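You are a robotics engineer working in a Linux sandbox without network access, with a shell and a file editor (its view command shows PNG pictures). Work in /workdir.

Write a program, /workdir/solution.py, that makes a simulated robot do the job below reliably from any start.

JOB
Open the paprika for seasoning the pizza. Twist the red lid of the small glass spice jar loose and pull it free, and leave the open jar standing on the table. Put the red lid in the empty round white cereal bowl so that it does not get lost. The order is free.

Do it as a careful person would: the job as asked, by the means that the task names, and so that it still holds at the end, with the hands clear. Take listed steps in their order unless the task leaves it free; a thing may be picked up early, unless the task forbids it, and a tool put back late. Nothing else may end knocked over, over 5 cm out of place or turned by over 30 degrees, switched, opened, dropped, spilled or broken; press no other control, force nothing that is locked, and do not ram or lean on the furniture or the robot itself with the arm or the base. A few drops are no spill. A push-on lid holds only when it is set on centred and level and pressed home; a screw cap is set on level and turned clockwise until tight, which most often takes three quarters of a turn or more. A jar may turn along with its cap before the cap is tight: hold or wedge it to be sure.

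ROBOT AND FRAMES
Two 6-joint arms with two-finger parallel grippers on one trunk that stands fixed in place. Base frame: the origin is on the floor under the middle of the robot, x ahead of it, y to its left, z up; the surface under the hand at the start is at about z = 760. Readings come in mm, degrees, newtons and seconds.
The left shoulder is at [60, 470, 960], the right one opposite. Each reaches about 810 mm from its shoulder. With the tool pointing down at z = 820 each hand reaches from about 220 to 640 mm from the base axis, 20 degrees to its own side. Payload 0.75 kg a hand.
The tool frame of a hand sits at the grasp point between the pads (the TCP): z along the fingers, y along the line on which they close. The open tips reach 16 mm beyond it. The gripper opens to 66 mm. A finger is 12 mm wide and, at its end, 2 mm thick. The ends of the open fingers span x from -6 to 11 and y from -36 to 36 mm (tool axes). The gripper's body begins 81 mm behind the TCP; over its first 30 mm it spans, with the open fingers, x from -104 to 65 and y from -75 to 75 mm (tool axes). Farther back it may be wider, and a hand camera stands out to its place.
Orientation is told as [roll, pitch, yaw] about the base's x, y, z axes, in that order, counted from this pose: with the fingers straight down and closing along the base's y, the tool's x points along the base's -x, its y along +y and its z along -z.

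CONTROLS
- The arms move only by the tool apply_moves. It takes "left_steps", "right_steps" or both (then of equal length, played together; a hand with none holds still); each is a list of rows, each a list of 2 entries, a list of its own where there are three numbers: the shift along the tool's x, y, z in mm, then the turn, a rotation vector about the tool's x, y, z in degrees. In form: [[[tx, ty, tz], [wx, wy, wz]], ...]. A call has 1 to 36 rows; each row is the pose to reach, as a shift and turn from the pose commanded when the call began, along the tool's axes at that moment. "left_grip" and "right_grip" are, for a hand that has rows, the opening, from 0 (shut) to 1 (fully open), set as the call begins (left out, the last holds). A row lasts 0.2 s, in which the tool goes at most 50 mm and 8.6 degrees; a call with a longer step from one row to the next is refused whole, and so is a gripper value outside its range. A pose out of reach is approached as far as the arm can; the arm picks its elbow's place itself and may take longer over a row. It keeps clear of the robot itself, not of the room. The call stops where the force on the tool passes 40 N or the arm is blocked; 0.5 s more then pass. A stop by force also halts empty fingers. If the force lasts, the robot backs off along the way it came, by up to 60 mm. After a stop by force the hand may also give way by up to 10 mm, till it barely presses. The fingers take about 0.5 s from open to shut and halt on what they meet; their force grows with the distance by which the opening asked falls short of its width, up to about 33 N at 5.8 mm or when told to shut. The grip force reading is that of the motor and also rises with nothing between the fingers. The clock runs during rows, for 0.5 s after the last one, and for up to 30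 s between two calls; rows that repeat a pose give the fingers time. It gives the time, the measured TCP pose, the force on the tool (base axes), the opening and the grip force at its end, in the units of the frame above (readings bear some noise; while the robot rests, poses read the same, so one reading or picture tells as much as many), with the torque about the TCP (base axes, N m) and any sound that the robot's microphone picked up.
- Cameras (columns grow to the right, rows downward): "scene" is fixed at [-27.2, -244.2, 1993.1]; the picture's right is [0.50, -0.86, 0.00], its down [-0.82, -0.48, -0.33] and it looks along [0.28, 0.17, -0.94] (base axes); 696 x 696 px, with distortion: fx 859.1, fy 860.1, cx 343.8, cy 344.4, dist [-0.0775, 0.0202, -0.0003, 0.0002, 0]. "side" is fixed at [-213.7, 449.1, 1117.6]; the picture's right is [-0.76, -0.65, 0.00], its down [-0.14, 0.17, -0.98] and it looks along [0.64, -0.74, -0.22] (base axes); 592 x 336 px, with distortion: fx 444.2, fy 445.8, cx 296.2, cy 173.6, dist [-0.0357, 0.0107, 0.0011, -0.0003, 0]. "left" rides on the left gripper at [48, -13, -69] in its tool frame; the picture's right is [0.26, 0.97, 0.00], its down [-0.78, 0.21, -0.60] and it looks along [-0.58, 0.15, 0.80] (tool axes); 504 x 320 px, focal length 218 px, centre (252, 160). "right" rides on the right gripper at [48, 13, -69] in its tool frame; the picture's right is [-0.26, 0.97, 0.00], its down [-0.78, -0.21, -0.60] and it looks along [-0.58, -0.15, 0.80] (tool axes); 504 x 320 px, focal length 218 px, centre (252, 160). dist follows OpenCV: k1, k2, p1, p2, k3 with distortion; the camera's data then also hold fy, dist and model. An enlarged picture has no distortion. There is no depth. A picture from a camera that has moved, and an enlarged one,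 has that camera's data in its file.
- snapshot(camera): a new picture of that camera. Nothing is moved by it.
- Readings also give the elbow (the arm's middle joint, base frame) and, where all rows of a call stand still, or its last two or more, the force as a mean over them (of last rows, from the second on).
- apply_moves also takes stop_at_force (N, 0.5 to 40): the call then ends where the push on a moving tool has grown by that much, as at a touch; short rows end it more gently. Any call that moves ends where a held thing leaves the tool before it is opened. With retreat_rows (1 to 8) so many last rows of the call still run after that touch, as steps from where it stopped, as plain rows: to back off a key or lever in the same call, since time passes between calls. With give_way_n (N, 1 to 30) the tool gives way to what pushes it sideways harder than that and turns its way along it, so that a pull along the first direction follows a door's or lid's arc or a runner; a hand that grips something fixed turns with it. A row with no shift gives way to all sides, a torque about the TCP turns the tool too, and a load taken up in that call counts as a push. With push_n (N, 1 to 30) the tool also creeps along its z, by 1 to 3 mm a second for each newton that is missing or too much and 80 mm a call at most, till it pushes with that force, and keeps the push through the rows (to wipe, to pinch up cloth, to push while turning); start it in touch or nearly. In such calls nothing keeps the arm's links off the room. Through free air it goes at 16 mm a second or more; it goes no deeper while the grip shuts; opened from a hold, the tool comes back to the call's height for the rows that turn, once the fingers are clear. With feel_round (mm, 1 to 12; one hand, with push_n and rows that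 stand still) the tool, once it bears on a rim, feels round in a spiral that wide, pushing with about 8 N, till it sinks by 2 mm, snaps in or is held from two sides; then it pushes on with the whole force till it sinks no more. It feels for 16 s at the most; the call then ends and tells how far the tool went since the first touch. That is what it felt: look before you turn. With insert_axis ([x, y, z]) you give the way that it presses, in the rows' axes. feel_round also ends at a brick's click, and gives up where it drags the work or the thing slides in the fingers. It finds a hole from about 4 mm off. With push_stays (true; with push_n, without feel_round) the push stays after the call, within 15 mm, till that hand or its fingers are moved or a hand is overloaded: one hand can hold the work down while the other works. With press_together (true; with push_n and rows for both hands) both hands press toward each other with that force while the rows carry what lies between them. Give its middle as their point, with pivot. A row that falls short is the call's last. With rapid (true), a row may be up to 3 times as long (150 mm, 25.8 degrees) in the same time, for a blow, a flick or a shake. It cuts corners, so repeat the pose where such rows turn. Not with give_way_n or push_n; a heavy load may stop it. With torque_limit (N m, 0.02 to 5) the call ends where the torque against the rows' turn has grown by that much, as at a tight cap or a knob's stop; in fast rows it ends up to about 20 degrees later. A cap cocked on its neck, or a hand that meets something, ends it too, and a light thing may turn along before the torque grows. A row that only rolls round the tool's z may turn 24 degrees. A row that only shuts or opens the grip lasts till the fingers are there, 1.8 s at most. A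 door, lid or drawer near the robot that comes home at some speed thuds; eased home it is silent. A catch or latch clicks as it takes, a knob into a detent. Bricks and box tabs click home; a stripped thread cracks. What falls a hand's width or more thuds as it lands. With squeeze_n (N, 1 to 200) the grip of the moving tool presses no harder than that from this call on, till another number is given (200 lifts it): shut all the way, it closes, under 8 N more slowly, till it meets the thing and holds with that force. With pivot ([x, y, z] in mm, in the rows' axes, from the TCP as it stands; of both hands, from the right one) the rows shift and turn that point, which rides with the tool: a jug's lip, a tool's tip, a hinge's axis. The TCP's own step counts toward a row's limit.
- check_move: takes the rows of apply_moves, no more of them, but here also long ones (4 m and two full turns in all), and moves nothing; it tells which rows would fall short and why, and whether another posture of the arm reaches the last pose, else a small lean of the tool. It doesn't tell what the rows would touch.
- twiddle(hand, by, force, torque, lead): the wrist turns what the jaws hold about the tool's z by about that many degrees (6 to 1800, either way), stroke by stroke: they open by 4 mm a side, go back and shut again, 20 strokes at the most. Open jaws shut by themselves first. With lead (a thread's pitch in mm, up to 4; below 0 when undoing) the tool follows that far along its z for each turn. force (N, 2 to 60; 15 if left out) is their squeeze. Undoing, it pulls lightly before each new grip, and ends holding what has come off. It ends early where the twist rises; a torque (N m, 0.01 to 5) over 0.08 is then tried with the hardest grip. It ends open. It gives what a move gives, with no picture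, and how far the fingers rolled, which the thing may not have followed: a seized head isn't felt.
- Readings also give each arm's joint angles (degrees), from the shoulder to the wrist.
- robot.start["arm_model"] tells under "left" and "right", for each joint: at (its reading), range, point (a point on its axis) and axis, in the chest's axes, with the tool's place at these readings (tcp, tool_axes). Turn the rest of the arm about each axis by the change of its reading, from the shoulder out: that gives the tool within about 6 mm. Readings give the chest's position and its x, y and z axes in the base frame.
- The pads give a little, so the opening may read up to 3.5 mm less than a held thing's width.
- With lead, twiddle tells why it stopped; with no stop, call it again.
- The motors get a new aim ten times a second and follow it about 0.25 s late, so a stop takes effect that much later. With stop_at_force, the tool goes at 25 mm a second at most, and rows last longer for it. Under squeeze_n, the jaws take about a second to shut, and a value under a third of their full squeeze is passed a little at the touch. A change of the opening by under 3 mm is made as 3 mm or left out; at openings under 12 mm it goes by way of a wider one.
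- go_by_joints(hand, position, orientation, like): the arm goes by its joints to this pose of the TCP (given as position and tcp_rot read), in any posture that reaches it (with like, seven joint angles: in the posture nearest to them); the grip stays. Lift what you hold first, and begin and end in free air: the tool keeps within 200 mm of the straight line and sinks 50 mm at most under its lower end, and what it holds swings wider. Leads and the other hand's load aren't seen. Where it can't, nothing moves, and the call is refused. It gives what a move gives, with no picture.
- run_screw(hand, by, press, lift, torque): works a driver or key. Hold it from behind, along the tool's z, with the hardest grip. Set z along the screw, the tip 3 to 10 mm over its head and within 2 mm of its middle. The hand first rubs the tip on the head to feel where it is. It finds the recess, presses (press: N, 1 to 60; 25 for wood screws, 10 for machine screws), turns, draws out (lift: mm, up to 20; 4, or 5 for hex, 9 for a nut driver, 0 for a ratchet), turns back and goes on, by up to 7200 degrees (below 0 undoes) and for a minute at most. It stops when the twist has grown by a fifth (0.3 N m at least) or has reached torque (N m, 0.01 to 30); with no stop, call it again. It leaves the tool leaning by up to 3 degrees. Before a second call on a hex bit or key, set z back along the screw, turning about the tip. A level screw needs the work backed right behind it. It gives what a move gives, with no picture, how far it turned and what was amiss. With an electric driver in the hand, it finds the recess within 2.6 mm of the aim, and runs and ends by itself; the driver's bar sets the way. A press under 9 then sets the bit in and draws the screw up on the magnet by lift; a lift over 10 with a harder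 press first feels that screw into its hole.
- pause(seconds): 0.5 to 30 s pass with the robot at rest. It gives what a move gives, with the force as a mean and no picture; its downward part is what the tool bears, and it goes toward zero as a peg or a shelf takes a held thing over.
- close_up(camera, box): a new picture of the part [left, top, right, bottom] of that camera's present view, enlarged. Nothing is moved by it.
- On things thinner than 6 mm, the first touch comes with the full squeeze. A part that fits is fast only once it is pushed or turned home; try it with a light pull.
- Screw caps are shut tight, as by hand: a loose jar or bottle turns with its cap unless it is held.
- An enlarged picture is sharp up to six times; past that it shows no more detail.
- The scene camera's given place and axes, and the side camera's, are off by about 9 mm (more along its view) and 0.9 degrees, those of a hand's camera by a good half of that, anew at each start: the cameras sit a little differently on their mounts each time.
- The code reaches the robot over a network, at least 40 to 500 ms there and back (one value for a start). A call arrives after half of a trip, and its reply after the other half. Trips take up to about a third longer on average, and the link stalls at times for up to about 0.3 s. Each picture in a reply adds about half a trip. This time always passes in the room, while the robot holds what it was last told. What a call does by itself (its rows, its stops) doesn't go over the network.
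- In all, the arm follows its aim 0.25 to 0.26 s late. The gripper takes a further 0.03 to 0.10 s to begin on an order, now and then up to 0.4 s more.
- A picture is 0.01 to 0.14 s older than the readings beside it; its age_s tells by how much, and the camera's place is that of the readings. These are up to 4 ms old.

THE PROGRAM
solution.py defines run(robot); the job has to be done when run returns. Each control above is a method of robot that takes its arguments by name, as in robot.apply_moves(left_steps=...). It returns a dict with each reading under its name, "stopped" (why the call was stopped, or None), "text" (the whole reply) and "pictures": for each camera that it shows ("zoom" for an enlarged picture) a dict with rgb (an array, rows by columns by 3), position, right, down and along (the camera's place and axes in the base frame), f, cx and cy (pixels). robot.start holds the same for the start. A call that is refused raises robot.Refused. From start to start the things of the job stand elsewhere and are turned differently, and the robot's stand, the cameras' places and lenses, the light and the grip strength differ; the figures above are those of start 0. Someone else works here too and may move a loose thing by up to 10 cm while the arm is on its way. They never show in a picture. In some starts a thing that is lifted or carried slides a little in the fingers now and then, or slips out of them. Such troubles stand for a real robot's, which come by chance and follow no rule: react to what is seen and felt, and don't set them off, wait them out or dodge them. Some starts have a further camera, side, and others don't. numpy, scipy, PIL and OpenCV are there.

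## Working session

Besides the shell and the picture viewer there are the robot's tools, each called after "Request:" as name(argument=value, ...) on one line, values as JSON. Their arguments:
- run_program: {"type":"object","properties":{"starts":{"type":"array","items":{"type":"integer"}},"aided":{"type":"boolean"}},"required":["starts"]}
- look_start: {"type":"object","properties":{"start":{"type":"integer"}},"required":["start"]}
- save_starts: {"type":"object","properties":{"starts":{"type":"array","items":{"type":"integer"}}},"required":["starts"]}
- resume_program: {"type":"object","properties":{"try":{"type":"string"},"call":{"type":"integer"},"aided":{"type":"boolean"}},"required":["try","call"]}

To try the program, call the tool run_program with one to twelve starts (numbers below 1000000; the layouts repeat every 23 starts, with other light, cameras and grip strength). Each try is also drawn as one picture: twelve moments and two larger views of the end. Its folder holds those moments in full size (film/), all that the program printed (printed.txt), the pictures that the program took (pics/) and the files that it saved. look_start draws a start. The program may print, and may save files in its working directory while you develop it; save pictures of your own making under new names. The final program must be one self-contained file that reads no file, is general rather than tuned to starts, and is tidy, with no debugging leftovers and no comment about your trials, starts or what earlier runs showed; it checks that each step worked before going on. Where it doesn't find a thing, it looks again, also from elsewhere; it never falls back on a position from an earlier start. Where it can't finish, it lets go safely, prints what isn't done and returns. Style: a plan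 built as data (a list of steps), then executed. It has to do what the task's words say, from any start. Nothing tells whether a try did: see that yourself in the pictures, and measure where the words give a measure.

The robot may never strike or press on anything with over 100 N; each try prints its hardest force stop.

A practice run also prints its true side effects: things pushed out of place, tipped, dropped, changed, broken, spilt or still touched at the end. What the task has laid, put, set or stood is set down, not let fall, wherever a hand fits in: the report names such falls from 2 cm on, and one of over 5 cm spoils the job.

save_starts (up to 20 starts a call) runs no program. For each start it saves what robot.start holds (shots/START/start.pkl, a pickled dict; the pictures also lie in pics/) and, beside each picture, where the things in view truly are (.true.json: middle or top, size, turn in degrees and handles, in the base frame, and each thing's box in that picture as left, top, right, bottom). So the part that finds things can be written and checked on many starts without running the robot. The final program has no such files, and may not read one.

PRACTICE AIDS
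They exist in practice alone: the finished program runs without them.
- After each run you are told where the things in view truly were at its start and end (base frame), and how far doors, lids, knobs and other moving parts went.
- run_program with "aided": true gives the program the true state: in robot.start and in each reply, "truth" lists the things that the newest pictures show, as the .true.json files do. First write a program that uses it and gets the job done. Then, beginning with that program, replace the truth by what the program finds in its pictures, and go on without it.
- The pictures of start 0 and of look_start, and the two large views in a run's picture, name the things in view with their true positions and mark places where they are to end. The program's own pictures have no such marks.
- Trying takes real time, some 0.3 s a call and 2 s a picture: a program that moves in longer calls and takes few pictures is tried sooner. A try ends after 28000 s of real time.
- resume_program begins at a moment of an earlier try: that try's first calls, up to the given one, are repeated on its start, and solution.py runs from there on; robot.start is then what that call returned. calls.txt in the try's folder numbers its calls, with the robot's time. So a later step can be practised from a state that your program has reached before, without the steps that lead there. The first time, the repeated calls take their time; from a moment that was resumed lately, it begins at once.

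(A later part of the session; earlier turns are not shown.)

```bash
cd /workdir && wc -l src/*.py && cat src/a_geometry.py src/b_vision.py
```

```text
  127 src/a_geometry.py
  205 src/b_vision.py
  103 src/c_planning.py
  161 src/d_robot.py
  261 src/e_job.py
  857 total
"""Twist the red lid off the spice jar, lay it in the white bowl and leave the jar standing.

The left hand holds the jar from the side. The right hand leans in from above and turns the
lid in strokes. Lengths are in mm and angles in degrees, in the robot's base frame.
"""
import itertools
import math
from collections import namedtuple

import cv2
import numpy as np
from scipy.ndimage import distance_transform_edt
from scipy.optimize import least_squares
from scipy.spatial import cKDTree
from scipy.spatial.transform import Rotation

TABLE = 760.0
LID_ON_JAR = TABLE + 94
LID_ON_TABLE = TABLE + 9
BOWL_RIM = TABLE + 68
BOWL_DEPTH = 60
FREE_AIR = TABLE + 205
HOLD_BELOW_LID = 51
CARRY_BELOW_LID = 30
HOLDER_LEAN = 65
PAD_AHEAD = 5
FIRST_PULL_AFTER = 230
MOST_STROKES = 16
ATTEMPTS = 6

SHOULDERS = {"left": np.array([60.0, 470.0, 960.0]), "right": np.array([60.0, -470.0, 960.0])}
UPPER_ARM, FOREARM, HAND_LENGTH, ELBOW_OFFSET = 305.9, 300.0, 199.7, 11.23
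EASY_REACH = 552
UP = np.array([0.0, 0.0, 1.0])
LEVEL = 1 - UP
RING = np.array([[math.cos(a), math.sin(a), 0.0] for a in np.arange(48) * math.pi / 24])


class Trouble(Exception):
    """A step did not work."""


def require(condition, complaint):
    if not condition:
        raise Trouble(complaint)


def attempt(action):
    """Whether an action goes through without trouble."""
    try:
        action()
    except Trouble as trouble:
        print(f"Trouble: {trouble}.")
        return False
    return True


# ---------------------------------------------------------------- geometry

def spin(vector):
    return Rotation.from_rotvec(vector, degrees=True).as_matrix()


def tool(heading, lean):
    """Tool axes with the fingers leaning from straight down toward a heading, closing level."""
    ch, sh = math.cos(math.radians(heading)), math.sin(math.radians(heading))
    cl, sl = math.cos(math.radians(lean)), math.sin(math.radians(lean))
    return np.array([[-cl * ch, -sh, sl * ch], [-cl * sh, ch, sl * sh], [-sl, 0.0, -cl]])


def bearing(side, point):
    x, y, _ = point - SHOULDERS[side]
    return math.degrees(math.atan2(y, x))


def apart(a, b):
    """Distance in the plane of the table."""
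    return math.hypot(a[0] - b[0], a[1] - b[1])


def grid(*spans):
    """All points of a centred grid, given as (half width, step) for each axis."""
    axes = [np.arange(-int(half / step), int(half / step) + 1) * step for half, step in spans]
    return np.stack(np.meshgrid(*axes, indexing="ij"), -1).astype(float)


def lathe(*profile):
    return np.vstack([RING * radius + UP * height for radius, height in profile])


def block(*ranges):
    axes = [np.linspace(low, high, math.ceil((high - low) / 12) + 1) for low, high in ranges]
    return np.stack(np.meshgrid(*axes), -1).reshape(-1, 3)


HAND = np.vstack([
    block((-6, 11), (-40, 40), (4, 16)),
    block((-15, 18), (-50, 50), (-20, -8)),
    block((-30, 27), (-62, 62), (-72, -36)),
    block((-22, 17), (-77, 77), (-103, -72)),
    block((38, 63), (-24, 24), (-97, -72)),
    block((-119, -65), (-22, 22), (-143, -99)),
    block((-45, 25), (-40, 40), (-235, -110)),
])


def posture(side, tcp, axes, wrist_sign):
    """Joint angles for a pose, or None near the arm's limits or with a straight wrist."""
    wrist = tcp - HAND_LENGTH * axes[:, 2] - SHOULDERS[side]
    reach = np.linalg.norm(wrist)
    if not 200 < reach < EASY_REACH:
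        return None
    azimuth = math.degrees(math.atan2(wrist[1], wrist[0]))
    rise = math.degrees(math.asin(wrist[2] / reach)
                        + math.acos((UPPER_ARM ** 2 + reach ** 2 - FOREARM ** 2) / (2 * UPPER_ARM * reach)))
    bend = math.degrees(math.acos((reach ** 2 - UPPER_ARM ** 2 - FOREARM ** 2) / (2 * UPPER_ARM * FOREARM)))
    seen = wrist_sign * tool(azimuth, 90 + rise - bend).T @ axes
    swing = math.degrees(math.atan2(seen[1, 2], seen[0, 2]))
    pitch = math.degrees(math.acos(np.clip(wrist_sign * seen[2, 2], -1, 1)))
    roll = math.degrees(math.atan2(seen[2, 1], -seen[2, 0]))
    if not 16 < pitch < 98 or max(abs(swing), abs(roll)) > 150:
        return None
    mirror = 1 if side == "right" else -1
    return [mirror * azimuth, 90 - rise - ELBOW_OFFSET, 0.0, bend + ELBOW_OFFSET,
            mirror * swing, wrist_sign * pitch, mirror * roll]


# ---------------------------------------------------------------- vision

Shape = namedtuple("Shape", "name body colour inner outer enough")
Fit = namedtuple("Fit", "centre quality")
Sighting = namedtuple("Sighting", "view centre")

LID = Shape("lid", lathe((19.4, -9), (19.4, 7), (18, 9)), "red", 15, 27, 0.55)
BOWL = Shape("bowl", lathe((75, 0)), "white", 69, 81, 0.4)
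CELL = 3
SEARCH_AREA = grid((300, CELL), (500, CELL), (0, 1))[:, :, 0] + [450, -30, 0]


class View:
    """A picture with its camera's geometry and colour masks."""

    def __init__(self, picture, shift=0.0, twist=np.eye(3)):
        self.eye = np.array(picture["position"], float) + shift
        self.axes = np.array([picture[key] for key in ("right", "down", "along")], float) @ twist.T
        self.focal = np.array([picture["f"], picture.get("fy", picture["f"])])
        self.centre = np.array([picture["cx"], picture["cy"]])
        self.lens = list(picture.get("dist", (0, 0)))[:2]
        self.rgb = cv2.GaussianBlur(picture["rgb"].astype(np.float32), (0, 0), 0.8)
        self.size = np.array(self.rgb.shape[1::-1])
        red, green, blue = self.rgb.transpose(2, 0, 1)
        light = self.rgb.max(2)
        tint = 1 - self.rgb.min(2) / np.maximum(light, 1)
        hue = (green - blue) / np.maximum(red - self.rgb.min(2), 1)
        warm = (red == light) & (red > 45)
        self.masks = {"red": warm & (tint > 0.3) & (abs(hue) < 0.2),
                      "wood": warm & (tint > 0.55) & (hue > 0.2) & (hue < 0.55),
                      "white": (tint < 0.35) & (light > 135),
                      "pale": (tint < 0.45) & (light > 190)}

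    def project(self, points):
        local = (points - self.eye) @ self.axes.T
        flat = local[..., :2] / np.maximum(local[..., 2:], 1e-3)
        square = np.minimum((flat * flat).sum(-1, keepdims=True), 2)
        return flat * (1 + self.lens[0] * square + self.lens[1] * square ** 2) * self.focal + self.centre

    def scale(self, point):
        """Pixels to the millimetre at a point."""
        return self.focal[0] / np.linalg.norm(point - self.eye)

    def inside(self, pixels, border=1):
        return ((pixels > border) & (pixels < self.size - border)).all(-1)

    def pick(self, image, pixels):
        index = np.clip(pixels, 0, self.size - 1).astype(int)
        return image[index[..., 1], index[..., 0]]

    def shows(self, mask, pixels):
        return self.pick(mask, pixels) & self.inside(pixels)

    def sees_past(self, points, near):
        """Which of the points near a place have a patch of bare table behind them."""
        width = 2 * max(1, round(5 * self.scale(near))) + 1
        brush = cv2.getStructuringElement(cv2.MORPH_ELLIPSE, (width, width))
        return self.shows(cv2.erode(self.masks["wood"].astype(np.uint8), brush) > 0, self.project(points))

    def edges(self, pixels, normals, reach):
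        """Where the colour changes along each normal, and by how much."""
        steps = np.arange(-reach, reach + 0.01, 0.25)
        at = (pixels[:, None] + normals[:, None] * steps[:, None] - 0.5).astype(np.float32)
        colour = cv2.remap(self.rgb, at[..., 0], at[..., 1], cv2.INTER_LINEAR, borderMode=cv2.BORDER_REPLICATE)
        first = colour[:, :4].mean(1, keepdims=True)
        change = colour[:, -4:].mean(1, keepdims=True) - first
        contrast = np.linalg.norm(change, axis=2)
        share = ((colour - first) * change).sum(2) / np.maximum(contrast, 1) ** 2
        last = len(steps) - 1 - (share < 0.5)[:, ::-1].argmax(1)
        return pixels + normals * (steps[last] + 0.125)[:, None], contrast[:, 0]


def unit(vectors):
    return vectors / np.maximum(np.linalg.norm(vectors, axis=-1, keepdims=True), 1e-9)


def fingertip_edges():
    """Points along three edges of each open fingertip, in the tool frame."""
    outer, front, back = np.array([[8.5, 34.4, 16], [8.5, 32.4, 16], [-1.1, 32.4, 16]])
    front_run, back_run = np.array([[0.21, 0.41, -1], [-0.344, 0.09, -1]])
    runs = [np.linspace(outer + 20 * front_run, outer + 2 * front_run, 10),
            np.linspace(0.8 * front + 0.2 * back, 0.2 * front + 0.8 * back, 10),
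            np.linspace(back + 2 * back_run, back + 24 * back_run, 10)]
    return np.array([run * [1, side, 1] for side in (-1, 1) for run in runs])


def fit_mount(view, tcp, axes):
    """A hand camera's true seat, from its own fingertips: quality, shift and twist in the tool frame."""
    points = fingertip_edges() @ axes.T + tcp
    along = view.project(points[:, -1]) - view.project(points[:, 0])
    normals = np.repeat(unit(along[:, ::-1] * [1, -1] * np.repeat([1, -1], 3)[:, None]), 10, 0)
    points = points.reshape(-1, 3)
    light = np.log(view.rgb[..., 0] + 20)
    shifts = grid((15, 1), (11, 1), (15, 1.5)).reshape(-1, 3) @ axes.T
    pixels = view.project(points - shifts[:, None])
    step = view.pick(light, pixels + 2 * normals) - view.pick(light, pixels - 2 * normals)
    seat = np.append(shifts[np.minimum(step, 0.8).mean(1).argmax()], np.zeros(3))

    def place(x):
        return view.project((points - view.eye - x[:3]) @ spin(x[3:]) + view.eye)

    for reach in (5, 3.5):
        found = view.edges(place(seat), normals, reach)[0]
        result = least_squares(lambda x: np.append(((found - place(x)) * normals).sum(1), x[3:]),
                               seat, loss="soft_l1", f_scale=0.4)
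        seat = result.x
    return np.mean(abs(result.fun[:-3]) < 0.8), axes.T @ seat[:3], axes.T @ seat[3:]


def outline(view, body, count):
    """Evenly spaced points on a convex body's silhouette, and their outward normals in the picture."""
    pixels = view.project(body)
    order = cv2.convexHull(pixels.astype(np.float32), returnPoints=False)[:, 0]
    order = np.append(order, order[0])
    along = np.append(0, np.cumsum(np.linalg.norm(np.diff(pixels[order], axis=0), axis=1)))
    at = np.linspace(0, along[-1], count, endpoint=False)
    points = np.stack([np.interp(at, along, column) for column in body[order].T], 1)
    pixels = view.project(points)
    return points, unit((np.roll(pixels, -1, 0) - np.roll(pixels, 1, 0))[:, ::-1] * [1, -1])


def rim_evidence(inner_hit, outer_hit, inner_colour, outer_colour):
    """From 0 to 1: the right colour inside an outline, and something else outside it."""
    contrast = np.linalg.norm(inner_colour - outer_colour, axis=-1)
    return inner_hit * np.where(outer_hit, np.minimum(contrast / 70, 1), 1)


def spot(view, shape, height):
    """The place on the table where a round shape at this height shows best."""
    pixels = view.project(SEARCH_AREA + UP * height)
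    colour, hit = view.pick(view.rgb, pixels), view.shows(view.masks[shape.colour], pixels)

    def beside(image, offset):
        return np.roll(image, -np.round(offset[:2] / CELL).astype(int), (0, 1))

    rim = fill = 0.0
    for way in RING[::2]:
        inner, outer = way * shape.inner, way * shape.outer
        rim = rim + rim_evidence(beside(hit, inner), beside(hit, outer), beside(colour, inner), beside(colour, outer))
        fill = fill + beside(hit, 0.6 * inner)
    score = np.minimum(rim, fill) / len(RING[::2])
    best = np.unravel_index(cv2.GaussianBlur(score, (0, 0), 0.6).argmax(), score.shape)
    return Fit(SEARCH_AREA[best] + UP * height, score[best])


def fit_shape(view, shape, near, span, rise):
    """Fit a silhouette within span beside a place and rise above or below it; the quality is the share seen."""
    mask = view.masks[shape.colour]
    ahead = unit(near - view.eye)
    if not view.inside(view.project(near), -view.size[1] / 4):
        return Fit(near, 0.0)
    across = unit(np.cross(view.axes[1], ahead))
    probe = max(2.5, 0.05 * shape.outer * view.scale(near))
    step = max(0.7 * probe / view.scale(near), span / 18)
    depth_step = min(step * np.linalg.norm(near - view.eye) / shape.outer, span / 3)
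    shifts = grid((span, step), (span, step), (1.4 * span, depth_step)).reshape(-1, 3)
    shifts = shifts @ [across, np.cross(ahead, across), ahead]
    shifts = shifts[abs(shifts[:, 2]) < rise]
    points, normals = outline(view, shape.body + near, 32)
    pixels = view.project(points + shifts[:, None])
    inner, outer = pixels - probe * normals, pixels + probe * normals
    score = rim_evidence(view.shows(mask, inner), view.pick(mask, outer),
                         view.pick(view.rgb, inner), view.pick(view.rgb, outer)).mean(1)
    pose = np.append(near + shifts[score.argmax()], [0, 0])
    own_or_glare = mask | view.masks["pale"]
    for reach in (2.4 * probe, 1.6 * probe, 3.5):
        tilt = spin([*pose[3:], 0])
        points, normals = outline(view, shape.body @ tilt.T + pose[:3], 48)
        local = (points - pose[:3]) @ tilt
        found, contrast = view.edges(view.project(points), normals, reach)
        use = contrast > np.where(view.pick(mask, found + 3 * normals), 35, 15)
        use &= view.inside(found, 3) & view.pick(own_or_glare, found - 3 * normals)

        def misfit(x):
            error = found - view.project(local @ spin([*x[3:], 0]).T + x[:3])
            return np.concatenate([(error * normals).sum(1) * use, (x[:3] - near) / (2 * span), x[3:] / 6])

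        result = least_squares(misfit, pose, loss="cauchy", f_scale=0.7)
        pose = result.x
    plausible = (score.max() > 0.3 and apart(pose, near) < 1.5 * span and abs(pose[2] - near[2]) < rise
                 and math.hypot(*pose[3:]) < 25)
    return Fit(pose[:3], plausible * np.mean((abs(result.fun[:-5]) < 1.2) & use))


class Surroundings:
    """The room around the lid: whatever no view sees bare table behind is taken to be solid."""

    STEP = 7

    def __init__(self, lid, sightings):
        """The views are aligned on the place where each of them sees the lid."""
        voxels = grid((280, self.STEP), (280, self.STEP), (77, self.STEP)) + [*lid[:2], TABLE + 87]
        solid = np.ones(voxels.shape[:3], bool)
        for view, seen_at in sightings:
            solid &= ~view.sees_past(voxels + seen_at - lid, seen_at)
        solid &= (np.linalg.norm((voxels - lid)[..., :2], axis=-1) > 42) & (voxels[..., 2] < TABLE + 92)
        solid = np.maximum.accumulate(solid[..., ::-1], axis=2)[..., ::-1]
        self.corner = voxels[0, 0, 0]
        self.room = distance_transform_edt(~solid) * self.STEP

    def clearance(self, points):
        index = np.clip(np.round((points - self.corner) / self.STEP), 0, np.array(self.room.shape) - 1)
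        return self.room[tuple(index.astype(int).T)].min()
```

```bash
cd /workdir && cat src/c_planning.py src/d_robot.py
```

```text
# ---------------------------------------------------------------- planning

Stroke = namedtuple("Stroke", "cost lean start span")
Carry = namedtuple("Carry", "cost side axes")
Tactic = namedtuple("Tactic", "cost shift heading stroke carry")

JAR_FOOT = lathe((22, -70), (22, -30))
HOLDING_WAY = ((130, 110), (130, 51), (60, 46), (30, 15), (0, 0))


def crowding(room):
    """The cost of passing things with so little clearance."""
    return math.inf if room < 7 else 4 * max(0, 28 - room)


def hand_room(surroundings, side, places, axes, wrist_sign):
    """A hand's least clearance at these places, or -1 if one is out of its reach."""
    if not all(posture(side, tcp, axes, wrist_sign) for tcp in places):
        return -1
    hand = HAND @ axes.T
    return surroundings.clearance(np.vstack([hand[hand[:, 2] < 90] + tcp for tcp in places]))


def strokes_at(lid):
    """The strokes that the right arm can make on a lid there, cheapest first.

    A stroke that draws the wrist in makes the soft shoulder sag, so it costs more.
    """
    outward = bearing("right", lid)
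    strokes = []
    for lean in (38, 45):
        reachable = {heading for heading in range(0, 171, 10)
                     if posture("right", lid + 10 * UP, tool(heading, lean), 1)}
        for start, span in itertools.product(reachable, (60, 50, 40)):
            if reachable.issuperset(range(start, start + span + 1, 10)):
                cost = (60 - span) + max(0, outward - start - 5) + (lean - 38) / 2
                strokes.append(Stroke(cost, lean, start, span))
    return sorted(strokes)


def best_carry(surroundings, lid, shift):
    """The best grasp from above for carrying the jar by shift."""
    way = [lid + share * shift for share in np.linspace(0, 1, 10)]
    foot_cost = crowding(surroundings.clearance(np.vstack([JAR_FOOT + place for place in way[2:]])) - 3)
    options = []
    for side, lean, swing in itertools.product(SHOULDERS, range(8, 57, 6), range(-60, 61, 15)):
        axes = tool(bearing(side, lid + shift / 2) + swing, lean)
        places = [place - CARRY_BELOW_LID * UP for place in way]
        places += [place - 110 * axes[:, 2] for place in (way[0], way[-1])]
        room = hand_room(surroundings, side, places, axes, 1)
        options.append(Carry(foot_cost + crowding(room) + abs(swing) / 5 + abs(lean - 20) / 3, side, axes))
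    return min(options, key=lambda option: option.cost)


def choose_tactic(surroundings, lid, nearest_x):
    """Where to stand the jar for the twisting, from which side to hold it, and with which stroke."""
    options = []
    for shift in grid((200, 20), (200, 20), (0, 1)).reshape(-1, 3):
        distance = np.linalg.norm(shift)
        strokes = strokes_at(lid + shift) if lid[0] + shift[0] >= nearest_x else []
        here = []
        for heading in range(-160, 51, 10):
            stroke = next((s for s in strokes if 120 <= s.start - heading <= 240 - s.span), None)
            if stroke:
                axes = tool(heading, HOLDER_LEAN)
                way = [lid + shift - back * axes[:, 2] + (up - HOLD_BELOW_LID) * UP for back, up in HOLDING_WAY]
                cost = stroke.cost + crowding(hand_room(surroundings, "left", way, axes, -1))
                cost += abs(stroke.start + stroke.span / 2 - heading - 180) / 10 + 0.2 * distance + 25 * (distance > 0)
                here.append(Tactic(cost, shift, heading, stroke, None))
        options += sorted(here, key=lambda tactic: tactic.cost)[:1]
    best = Tactic(math.inf, None, None, None, None)
    for tactic in sorted(options, key=lambda tactic: tactic.cost):
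        if tactic.cost < best.cost and tactic.shift.any():
            carry = best_carry(surroundings, lid, tactic.shift)
            tactic = tactic._replace(cost=tactic.cost + carry.cost, carry=carry)
        if tactic.cost < best.cost:
            best = tactic
    require(best.cost < math.inf, "there is no room to hold the jar")
    return best


def vantage(side, point, swing, back):
    """A pose from which a hand's camera looks at a point from back before it, as steeply as the arm allows."""
    for lean, share in itertools.product((3, 12, 21, 30, 39, 48), (1, 0.5, 0)):
        axes = tool(bearing(side, point) + share * swing, lean)
        tcp = point - (back + 2 * lean) * unit(axes[:, 2] * LEVEL) + (max(160, FREE_AIR + 20 - point[2]) - lean) * UP
        if posture(side, tcp, axes, 1):
            return tcp, axes
    return None


def steep_axes(side, point, room):
    """Nearly upright tool axes that reach a point; room tells the clearance of the hand's points."""
    options = []
    for lean, swing in itertools.product((8, 14, 20, 26, 32, 38), range(-90, 91, 15)):
        axes = tool(bearing(side, point) + swing, lean)
        if posture(side, point, axes, 1) and posture(side, point + 130 * UP, axes, 1):
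            cost = lean + abs(swing) / 8 + 2 * max(0, 35 - room(HAND @ axes.T + point))
            options.append((cost, axes))
    require(options, f"the place is out of the {side} hand's reach")
    return min(options, key=lambda option: option[0])[1]


# ---------------------------------------------------------------- robot

LOOKOUTS = [{side: (np.array([x, sign * y, z]), tool(-sign * heading, lean))
             for side, sign in (("left", 1), ("right", -1))}
            for x, y, z, heading, lean in ((290.0, 370.0, 1010.0, 45, 10),
                                           (290.0, 130.0, 1070.0, 10, 5),
                                           (330.0, 540.0, 1040.0, 45, 25))]


class Body:
    """The robot and its latest readings."""

    def __init__(self, robot):
        self.robot = robot
        self.readings = robot.start

    def do(self, control, **arguments):
        try:
            reply = getattr(self.robot, control)(**arguments)
        except self.robot.Refused as refusal:
            raise Trouble(f"the robot refused {control}: {refusal}") from None
        if "left_position" in reply:
            self.readings = reply
        return reply

    def picture(self, camera):
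        return self.do("snapshot", camera=camera)["pictures"][camera]


class Arm:
    """One arm. Its soft joints leave the tool off its aim, so both poses are kept."""

    def __init__(self, body, side):
        self.body, self.side = body, side
        self.aim, self.aim_axes = self.tcp, self.axes
        self.mount = None
        self.taken_at = None

    def reading(self, name):
        return self.body.readings[f"{self.side}_{name}"]

    @property
    def tcp(self):
        return np.array(self.reading("position"))

    @property
    def axes(self):
        return Rotation.from_euler("xyz", self.reading("tcp_rot"), degrees=True).as_matrix() @ tool(0, 0)

    @property
    def gap(self):
        return self.reading("finger_gap")

    @property
    def lag(self):
        return self.aim - self.tcp

    def arrive(self, reply, tcp, axes):
        self.aim, self.aim_axes = (self.tcp, self.axes) if reply["stopped"] else (tcp, axes)
        require(not reply["stopped"], f"the {self.side} arm was stopped: {reply['stopped']}")

    def move(self, tcp, axes=None, step=30, turn=7, rest=2, **options):
        """Aim at a pose along a straight line, in rows of about step and turn."""
        axes = self.aim_axes if axes is None else axes
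        shift = self.aim_axes.T @ (tcp - self.aim)
        twist = Rotation.from_matrix(self.aim_axes.T @ axes).as_rotvec(degrees=True)
        count = min(math.ceil(max(np.linalg.norm(shift) / step, np.linalg.norm(twist) / turn, 1)), 36 - rest)
        shares = np.minimum(np.arange(1, count + rest + 1) / count, 1)
        options[f"{self.side}_steps"] = [[(share * shift).tolist(), (share * twist).tolist()] for share in shares]
        self.arrive(self.body.do("apply_moves", **options), tcp, axes)

    def reach(self, tcp):
        """Move slowly so that the tool itself, rather than its aim, comes to a place."""
        self.move(tcp + self.lag, step=10)

    def grip(self, opening):
        self.move(self.aim, rest=4, **{f"{self.side}_grip": opening})

    def travel(self, tcp, axes, wrist_sign=1):
        """Cross free air to a pose, by way of the joints if the wrist has to bend the other way."""
        angles = Rotation.from_matrix(axes @ tool(0, 0)).as_euler("xyz", degrees=True)

        def by_joints():
            self.arrive(self.body.do("go_by_joints", hand=self.side, position=tcp.tolist(), orientation=angles.tolist(),
                                     like=posture(self.side, tcp, axes, wrist_sign)), tcp, axes)

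        if wrist_sign * self.reading("joint angles")[5] > 0:
            self.move(tcp, axes)
        elif not attempt(by_joints):
            self.move(self.aim + 40 * UP)
            by_joints()

    def withdraw(self):
        """Rise into free air: straight up at first, then also back along the fingers."""
        if self.tcp[2] < FREE_AIR - 30:
            self.move(self.aim + 50 * UP, step=12, rest=0)
            way = UP - self.aim_axes[:, 2]
            self.move(self.aim + way * max(FREE_AIR - self.aim[2], 0) / way[2], step=20, rest=0)

    def park(self, lookout=0):
        self.withdraw()
        self.travel(*LOOKOUTS[lookout][self.side])

    def look(self):
        """The hand camera's view, corrected by the camera's seat once the open fingers have shown it."""
        self.body.do("pause", seconds=0.5)
        picture = self.body.picture(self.side)
        if self.mount is None and self.gap > 64:
            quality, *mount = fit_mount(View(picture), self.tcp, self.axes)
            self.mount = mount if quality > 0.85 else None
        shift, twist = self.mount or np.zeros((2, 3))
        return View(picture, self.axes @ shift, spin(self.axes @ twist))

    def sight(self, shape, near, span):
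        """Where a shape is by this arm's own readings, in its present posture."""
        fit = fit_shape(self.look(), shape, near, span, 0.6 * span + 6)
        require(fit.quality > shape.enough, f"the {shape.name} is not seen where it was")
        return fit.centre

    def close_in(self, lid, axes, *stations):
        """Sight the lid from ever nearer stations: back along the fingers, up, and the span to search."""
        for back, up, span in stations:
            self.move(lid - back * axes[:, 2] + up * UP, axes, step=20)
            lid = self.sight(LID, lid, span)
        return lid

    def take(self, place, name):
        """Come down to a place in two steps and shut the fingers on the jar or the lid."""
        self.reach(place + 0.4 * (self.tcp - place))
        self.reach(place)
        self.taken_at = self.aim[2]
        self.grip(0)
        self.check_hold(name)

    def holds(self):
        return 32 < self.gap < 45

    def check_hold(self, name):
        require(self.holds(), f"the {name} is not between the fingers")

    def release(self):
        """Open the fingers, with whatever they hold back at the height at which it was taken."""
        if self.holds() and self.aim[2] > self.taken_at + 1:
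            self.move(self.aim + (self.taken_at - 6 - self.aim[2]) * UP, step=6)
        self.grip(1)

    def lay_down(self, floor):
        """Lower the lid in short steps until it meets a floor, and let go of it."""
        self.reach(floor + 75 * UP)
        self.reach(floor + 32 * UP)
        for _ in range(6):
            height = self.tcp[2]
            self.move(self.aim - 5 * UP)
            if self.tcp[2] > height - 2.5:
                break
        self.check_hold("lid")
        self.grip(0.8)
        self.move(self.aim + 90 * UP, step=12, rest=0)
        self.grip(1)
```

```bash
cd /workdir && cat src/e_job.py; cat build.sh; ls; ls dev; ls tries 2>/dev/null | tail -30
```

```text
# ---------------------------------------------------------------- the job

Step = namedtuple("Step", "goal action")
SURVEY = {"right": ((0, 150), (0, 65)), "left": ((55, 65), (0, 150), (-55, 65))}


class Job:
    """What is known about the jar, the lid and the bowl, and the steps that act on them."""

    def __init__(self, robot):
        self.body = Body(robot)
        self.arms = {side: Arm(self.body, side) for side in SHOULDERS}
        self.holder, self.twister = self.arms["left"], self.arms["right"]
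        self.fixed_cameras = [camera for camera in ("scene", "side") if camera in robot.start["pictures"]]
        self.lid_is = "on the jar"
        self.lid_hand = None
        self.turned = 0
        self.lid = self.jar = self.bowl = self.surroundings = self.tactic = None

    # ---- looking

    def glance(self, shape, height):
        """A clear sighting of a shape by a fixed camera, or None."""
        for camera in self.fixed_cameras:
            view = View(self.body.picture(camera))
            fit = spot(view, shape, height)
            if fit.quality > 0.88:
                return Sighting(view, fit.centre)
        return None

    def search(self, shape, height):
        """Look for a shape from one lookout after another; failing a clear sighting, two cameras must agree."""
        for lookout in range(len(LOOKOUTS)):
            for arm in self.arms.values():
                arm.park(lookout)
            sighting = self.glance(shape, height)
            if sighting:
                return sighting
        for lookout in range(len(LOOKOUTS)):
            for arm in self.arms.values():
                arm.park(lookout)
            views = [View(self.body.picture(camera)) for camera in self.fixed_cameras]
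            views += [arm.look() for arm in self.arms.values()]
            finds = [(view, spot(view, shape, height)) for view in views]
            for (view, fit), (_, other) in itertools.combinations(finds, 2):
                if min(fit.quality, other.quality) > 0.7 and apart(fit.centre, other.centre) < 45:
                    return Sighting(view, fit.centre)
        raise Trouble(f"the {shape.name} is nowhere to be seen")

    def survey(self, height):
        """Look at the lid from several sides to learn where there is room; false if it is not at this height."""
        first = self.search(LID, height)
        sightings, lid = [first], first.centre
        for side, stations in SURVEY.items():
            arm = self.arms[side]
            if arm.mount is None:
                arm.look()
            for swing, back in stations:
                pose = vantage(side, lid, swing, back)
                if pose:
                    arm.move(*pose)
                    view = arm.look()
                    fit = fit_shape(view, LID, lid, 55, 24)
                    if fit.quality > LID.enough:
                        sightings.append(Sighting(view, fit.centre))
                        lid = np.append(np.mean([seen.centre[:2] for seen in sightings[1:]], 0), height)
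            arm.park()
        require(apart(self.search(LID, height).centre, first.centre) < 10, "the lid was moved meanwhile")
        self.lid, self.surroundings = lid, Surroundings(lid, sightings)
        return len(sightings) > 2

    def look_around(self):
        """Find the bowl, and find out where the lid is."""
        self.bowl = self.search(BOWL, BOWL_RIM).centre
        if self.lid_hand:
            return
        if self.turned and apart(self.search(LID, LID_ON_TABLE).centre, self.bowl) < 60:
            self.lid_is = "in the bowl"
        elif self.turned and self.survey(LID_ON_TABLE):
            self.lid_is = "on the table"
        else:
            require(self.survey(LID_ON_JAR), "the hands' cameras do not find the lid")
            self.lid_is, self.jar = "on the jar", self.lid
            self.tactic = choose_tactic(self.surroundings, self.jar, self.nearest_x())

    def nearest_x(self):
        """How near to the robot the table is known to reach."""
        return min(self.jar[0] - 15, self.bowl[0] - 40)

    def check_bowl_stays(self):
        """The room for the hands was measured with the bowl where it stood."""
        now = self.glance(BOWL, BOWL_RIM)
        require(now is None or apart(now.centre, self.bowl) < 35, "the bowl was moved")

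    def check_jar(self):
        """The open jar is clear glass; it shows by hiding the table behind it."""
        poses = [(arm, vantage(side, self.jar, 0, 100)) for side, arm in self.arms.items()]
        arm, pose = next((option for option in poses if option[1]), poses[0])
        require(pose, "the jar cannot be seen from nearby")
        arm.move(*pose)
        bare = arm.look().sees_past(self.jar - np.arange(0, 80, 8)[:, None] * UP, self.jar)
        arm.park()
        require(bare.mean() < 0.35, "the jar is not seen standing in its place")

    # ---- opening the jar

    def fetch_jar(self):
        """Take the jar from above and move it, just clear of the table."""
        (_, side, axes), shift = self.tactic.carry, self.tactic.shift
        arm = self.arms[side]
        arm.move(self.jar - 160 * axes[:, 2], axes)
        lid = arm.close_in(self.jar, axes, (100, 0, 40), (40, 0, 15))
        arm.take(lid - CARRY_BELOW_LID * UP, "jar")
        self.check_bowl_stays()
        height = arm.tcp[2]
        for _ in range(5):
            if arm.tcp[2] < height + 9:
                arm.move(arm.aim + (height + 18 - arm.tcp[2]) * UP, step=10, rest=1)
        legs = math.ceil(np.linalg.norm(shift) / 18)
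        for _ in range(legs):
            arm.move(arm.aim + shift / legs + (height + 14 - arm.tcp[2]) * UP, step=9, rest=0)
            arm.check_hold("jar")
        arm.release()
        arm.park()
        self.jar = self.jar + shift

    def hold_jar(self):
        arm, axes = self.holder, tool(self.tactic.heading, HOLDER_LEAN)
        ahead = axes[:, 2]
        arm.travel(self.jar - 130 * ahead + 59 * UP, axes, -1)
        lid = arm.close_in(self.jar, axes, (130, 0, 40), (60, -5, 18))
        self.check_bowl_stays()
        arm.take(lid - HOLD_BELOW_LID * UP - PAD_AHEAD * ahead, "jar")

    def unscrew(self):
        """Turn the lid in strokes, with a new grip for each, until it lifts off."""
        arm, stroke = self.twister, self.tactic.stroke
        first, last = tool(stroke.start, stroke.lean), tool(stroke.start + stroke.span, stroke.lean)
        arm.move(self.jar - 120 * first[:, 2] + 35 * UP, first)
        lid = arm.close_in(self.jar, first, (80, 15, 40), (40, 10, 15))
        upright = None
        for _ in range(MOST_STROKES):
            lid = arm.close_in(lid, first, (20, 8, 15))
            upright = lid if upright is None else upright
            arm.take(lid - PAD_AHEAD * first[:, 2], "lid")
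            self.turned += stroke.span
            arm.move(arm.aim + PAD_AHEAD * (first - last)[:, 2] + (upright - lid) * LEVEL, last, turn=4)
            self.holder.check_hold("jar")
            if self.turned >= FIRST_PULL_AFTER and self.pull_lid():
                return
            arm.release()
            arm.move(lid - 25 * last[:, 2] + 40 * UP, rest=0)
            arm.move(lid - 35 * first[:, 2] + 40 * UP, first, rest=0)
        raise Trouble("the lid does not come loose")

    def pull_lid(self):
        """Lift the lid by stages; false as soon as the jar comes along."""
        arm = self.twister
        aim, lid_height, jar_height = arm.aim, arm.tcp[2], self.holder.tcp[2]
        for lift in (20, 32, 44, 56, 70):
            arm.move(aim + lift * UP, step=6)
            arm.check_hold("lid")
            if self.holder.tcp[2] > jar_height + 2.5:
                break
            if arm.tcp[2] > lid_height + 18:
                self.lid_is, self.lid_hand = "in hand", arm
                return True
        arm.move(aim, step=6)
        return False

    def release_jar(self):
        self.holder.release()
        self.holder.park()

    # ---- placing the lid

    def pick_up_lid(self):
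        grasp = self.lid + 10 * UP
        arm = self.twister if np.linalg.norm(self.lid - SHOULDERS["right"]) < 640 else self.holder
        axes = steep_axes(arm.side, grasp, self.surroundings.clearance)
        arm.move(self.lid - 210 * axes[:, 2], axes)
        lid = arm.close_in(self.lid, axes, (120, 0, 40), (55, 0, 15))
        arm.take(lid + 10 * UP, "lid")
        self.lid_is, self.lid_hand = "in hand", arm

    def lay_lid(self):
        arm = self.lid_hand
        other = self.holder if arm is self.twister else self.twister
        in_the_way = cKDTree(np.vstack([HAND @ other.axes.T + other.tcp, JAR_FOOT + self.jar + 40 * UP]))
        axes = steep_axes(arm.side, self.bowl + (24 - BOWL_DEPTH) * UP, lambda hand: in_the_way.query(hand)[0].min())
        back = -60 * unit(axes[:, 2] * LEVEL)
        arm.move(arm.aim + max(self.bowl[2] + 125 - arm.aim[2], 0) * UP, step=15, rest=0)
        arm.move(self.bowl + back + 135 * UP, axes, step=20, rest=0)
        bowl = self.bowl
        for height, span in ((110, 45), (85, 15)):
            arm.move(bowl + back + height * UP, step=20)
            arm.check_hold("lid")
            bowl = arm.sight(BOWL, bowl, span)
        floor = bowl - BOWL_DEPTH * UP
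        arm.lay_down(floor)
        self.lid_is, self.lid_hand = "let go", None
        arm.move(bowl + back + 100 * UP)
        lid, bowl = arm.sight(LID, floor + 9 * UP, 40), arm.sight(BOWL, bowl, 25)
        require(apart(lid, bowl) < 55, "the lid is not in the bowl")
        self.lid_is = "in the bowl"
        arm.park()

    def put_lid_aside(self):
        """Lay a lid that cannot go into the bowl on the freest patch of table beside the jar."""
        arm = self.lid_hand
        places = [place for place in self.jar * LEVEL + 110 * RING + TABLE * UP if place[0] > self.nearest_x()]
        floor = max(places, key=lambda place: self.surroundings.clearance(place[None])
                    - 0.1 * apart(place, SHOULDERS[arm.side]))
        arm.move(floor + 200 * UP, steep_axes(arm.side, floor + 20 * UP, self.surroundings.clearance))
        arm.move(floor + 130 * UP)
        arm.lay_down(floor)
        self.lid_is, self.lid_hand = "on the table", None

    def let_go(self):
        """Release the jar and clear both hands; a lid that is in hand stays there."""
        if self.lid_hand and not self.lid_hand.holds():
            self.lid_is, self.lid_hand = "dropped", None
        for arm in (self.twister, self.holder):
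            if arm is not self.lid_hand:
                attempt(arm.release)
            if not attempt(arm.park):
                attempt(arm.park)


def build_plan(job):
    """The steps that are left to do, from where things now are."""
    plan = []
    if job.lid_is == "on the jar":
        if job.tactic.carry:
            plan.append(Step("stand the jar where both hands can work on it", job.fetch_jar))
        plan += [Step("hold the jar", job.hold_jar),
                 Step("twist the lid loose and pull it free", job.unscrew)]
    if job.lid_is == "on the table":
        plan.append(Step("pick up the lid", job.pick_up_lid))
    if job.lid_is != "in the bowl":
        plan.append(Step("lay the lid in the bowl", job.lay_lid))
    return plan + [Step("let go of the jar", job.release_jar),
                   Step("check that the open jar stands", job.check_jar)]


def run(robot):
    job = Job(robot)
    plan = [Step("open the jar and lay its lid in the bowl", None)]
    for _ in range(ATTEMPTS):
        if attempt(job.look_around):
            plan = build_plan(job)
            while plan and attempt(plan[0].action):
                plan.pop(0)
            if not plan:
                print("Done: the open jar stands on the table and its lid lies in the bowl.")
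                return
        job.let_go()
    if job.lid_hand:
        attempt(job.put_lid_aside)
        job.let_go()
    print("Not done:", "; ".join(step.goal for step in plan) + ".")
#!/bin/bash
cd /workdir
cat src/a_geometry.py > solution.py; printf '\n\n' >> solution.py; cat src/b_vision.py >> solution.py; printf '\n\n' >> solution.py
cat src/c_planning.py src/d_robot.py src/e_job.py >> solution.py
[ "$1" = final ] || cat dev/wrap.py >> solution.py
python3 -c "import ast;ast.parse(open('/workdir/solution.py').read())" && wc -l solution.py
build.sh
dev
pics
runs
shots
solution.py
src
start0
tbl.py
base.py
both.py
col.py
core0.py
core1.py
data.py
e1.py
e2.py
e3.py
e4.py
e5.py
e6.py
err.py
feas.py
fing.py
hh.py
hull.py
kin.py
mont.py
mv.py
rect.py
sm.py
spot.py
st.py
t1.py
t2.py
t3.py
t4.py
t5.py
t6.py
t7.py
t8.py
tr.py
vis.py
weak.py
wrap.py
```

```bash
cd /workdir && ls runs | tail -20; cat dev/wrap.py dev/weak.py dev/tr.py dev/sm.py; ls runs/013_start11
```

```text
011_start15
011_start17
011_start2
011_start3
011_start5
011_start6
011_start7
011_start8
012_start0
012_start17
012_start22
012_start3
012_start6
012_start7
013_start11
013_start17
013_start22
013_start3
013_start6
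013_start7


# ---- development logging
import pickle, sys as _sys
np.set_printoptions(precision=1, suppress=True, linewidth=200)
_LOG, _T = [], []
def _strip(r):
    r = dict(r)
    if r.get("pictures"): r["pictures"] = {k: {a: b for a, b in p.items() if a != "rgb"} for k, p in r["pictures"].items()}
    return r
def _who():
    f = _sys._getframe(2); names = []
    while f:
        if f.f_code.co_name not in ("do", "run", "_run", "attempt", "move", "picture", "call", "<module>", "<genexpr>", "<listcomp>", "<lambda>") and "solution" in f.f_code.co_filename: names.append(f.f_code.co_name)
        f = f.f_back
    return ".".join(names[::-1])
class _Proxy:
    def __init__(s, r):
        s._r = r; s.start = r.start; s.Refused = r.Refused; _LOG.append(("start", {}, _strip(r.start), "", {}))
    def __getattr__(s, name):
        def call(**k):
            r = getattr(s._r, name)(**k); _LOG.append((name, k, _strip(r), _who(), {})); return r
        return call
def _note(key, value): _LOG[-1][4].setdefault(key, []).append(value)
def _tap(name, pick):
    fn = globals()[name]
    def tapped(*a, **k):
        out = fn(*a, **k); _note(name, pick(a, out)); return out
    globals()[name] = tapped
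_tap("fit_shape", lambda a, o: (a[1].name, np.array(a[2]), a[3:5], np.array(o.centre), float(o.quality), a[0].eye, a[0].axes))
_tap("spot", lambda a, o: (a[1].name, np.array(o.centre), float(o.quality)))
_tap("fit_mount", lambda a, o: o)
_tap("choose_tactic", lambda a, o: (a[0].corner, a[0].room.astype(np.float16), a[1], o.cost, o.shift, o.heading, tuple(o.stroke), o.carry and tuple(o.carry)))
_arrive = Arm.arrive
def _arrived(self, reply, tcp, axes):
    _note("aim", (self.side, np.array(tcp), axes)); return _arrive(self, reply, tcp, axes)
Arm.arrive = _arrived
_run = run
def run(robot):
    try: _run(_Proxy(robot))
    finally: pickle.dump(_LOG, open("log.pkl", "wb"))
exec(open("/workdir/dev/hull.py").read().split("if __na"+"me__")[0])
def fits(prefixes,name='lid'):
    out=[]
    for run in sorted(sum((glob.glob(f'/workdir/runs/{p}*') for p in prefixes),[])):
        L=pickle.load(open(run+'/log.pkl','rb')); P=None
        for i,(n,k,r,who,notes) in enumerate(L):
            for f in notes.get('fit_shape',[]):
                if f[0]==name and n=='snapshot':
                    P=P or pics(run,L); out.append((f[4],run.split('/')[-1],i,who.split('.')[0],P[i],f,true(r)))
    return out
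def crop(pic,f,shape,centre,txt,half=60):
    w=refit_view(pic,f); u=w.project(centre); img=cv2.copyMakeBorder(pic['rgb'][...,::-1],200,200,200,200,cv2.BORDER_CONSTANT)
    x,y=(u+200).astype(int); k=240/(2*half); c=cv2.resize(img[y-half:y+half,x-half:x+half],(240,240),interpolation=cv2.INTER_CUBIC)
    for p in w.project(outline(w,shape.body+centre,24)[0]): cv2.circle(c,tuple(((p+200-[x-half,y-half])*k).astype(int).tolist()),1,(0,255,0),-1)
    cv2.putText(c,txt,(2,14),0,.45,(255,255,0),1); return c
if __name__=='__main__':
    F=sorted(fits(sys.argv[1:]),key=lambda t:t[0]); print(len(F),np.percentile([f[0] for f in F],[0,2,5,10,25,50]).round(2).tolist())
    seen=set(); ims=[]
    for q,run,i,who,pic,f,T in F:
        if (run,who) in seen: continue
        seen.add((run,who)); ims.append(crop(pic,f,LID,f[3],f'{run[4:]} {i} {who[:5]} {q:.2f}'))
        if len(ims)==10: break
    cv2.imwrite('/tmp/m0.png',tile(ims,5))
"""trace: tr.py run [from [to]]"""
import pickle,sys,glob,numpy as np
from scipy.spatial.transform import Rotation
def v(a,p=0): return '('+','.join(f'{x:.{p}f}' for x in a)+')'
def load(run):
    if '/' not in run: run=sorted(glob.glob(f'/workdir/runs/*{run}' if '_' in run else f'/workdir/runs/*_start{run}'))[-1]
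    return run,pickle.load(open(run+'/log.pkl','rb'))
def true(r):
    return {t['name']:t for t in r.get('truth') or []}
if __name__=='__main__':
    run,L=load(sys.argv[1]); a=int(sys.argv[2]) if len(sys.argv)>2 else 0; b=int(sys.argv[3]) if len(sys.argv)>3 else 9999
    print(run,len(L)); prev=''
    for i,(n,k,r,who,notes) in enumerate(L):
        if not a<=i<=b: continue
        out=''
        for side,p,R in notes.get('aim',[]):
            t=np.array(r[side+'_position']); out+=f"{side[0]} {v(t)} e{v(t-p)} F{v(r[side+'_ft_force'])} g{r[side+'_finger_gap']:.1f}"
            if r['stopped']: out+=' STOP '+str(r['stopped'])
        if r.get('sound'): out+=' SOUND '+str(r['sound'])
        for f in notes.get('fit_shape',[]): out+=f' {f[0]} {v(f[3])} q{f[4]:.2f}'
        for f in notes.get('spot',[]): out+=f' spot {f[0]} {v(f[1])} q{f[2]:.2f}'
        for f in notes.get('fit_mount',[]): out+=f' mount q{f[0]:.2f}'
        if n in('snapshot','start'):
            T=true(r); s=' '.join(f"{m[-4:]}{v(T[m]['centre'])}y{T[m]['yaw']:.0f}t{T[m]['tilt']}" for m in('spice jar','lid') if m in T)
            if s!=prev: out+=' T:'+s
            prev=s
        if out: print(i,who,out)
"""summary of runs: sm.py prefix"""
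import sys,glob,pickle,numpy as np
sys.path.insert(0,'/workdir/dev')
from tr import *
for run in sorted(glob.glob(f'/workdir/runs/{sys.argv[1]}_start*'),key=lambda s:int(s.split('start')[-1])):
    try: L=pickle.load(open(run+'/log.pkl','rb'))
    except Exception: print(run,'no log'); continue
    out=[run.split('/')[-1]]; last={}; tilt=0; q={}; F=0; strokes=0
    for i,(n,k,r,who,notes) in enumerate(L):
        for t in notes.get('choose_tactic',[]): out.append(f"[c{t[3]:.0f} sh{v(t[4][:2])} h{t[5]} st{t[6][1:]} {t[7][1] if t[7] else ''}]")
        for f in notes.get('fit_shape',[]):
            key=f[0][0]+':'+who.split('.')[0][:5]; q[key]=min(q.get(key,1),f[4])
        for side,p,R in notes.get('aim',[]):
            F=max(F,np.linalg.norm(r[side+'_ft_force']))
            if r['stopped']: out.append(f"STOP@{i}:{who}:{r['stopped'][:50]}")
        if who.endswith('unscrew.take.grip'): strokes+=1
        if r.get('sound'): out.append(f"SOUND@{i}:{r['sound']}")
        if n in('snapshot','start'):
            for m,t in true(r).items():
                if m=='spice jar': tilt=max(tilt,t['tilt'])
                if m in('spice jar','small bowl','salt shaker'):
                    if m in last and np.linalg.norm(np.array(t['centre'])-last[m][1])>12: out.append(f"{m[-4:]}{v(np.array(t['centre'])-last[m][1])}@{last[m][0]}-{i}:{who.split('.')[0]}")
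                    last[m]=(i,np.array(t['centre']))
    print(*out,f'strokes {strokes} tilt {tilt} F {F:.0f}',' '.join(f'{k}{x:.2f}' for k,x in q.items() if x<0.65))
calls.txt
film
film.png
log.pkl
pics
printed.txt
solution.py
```

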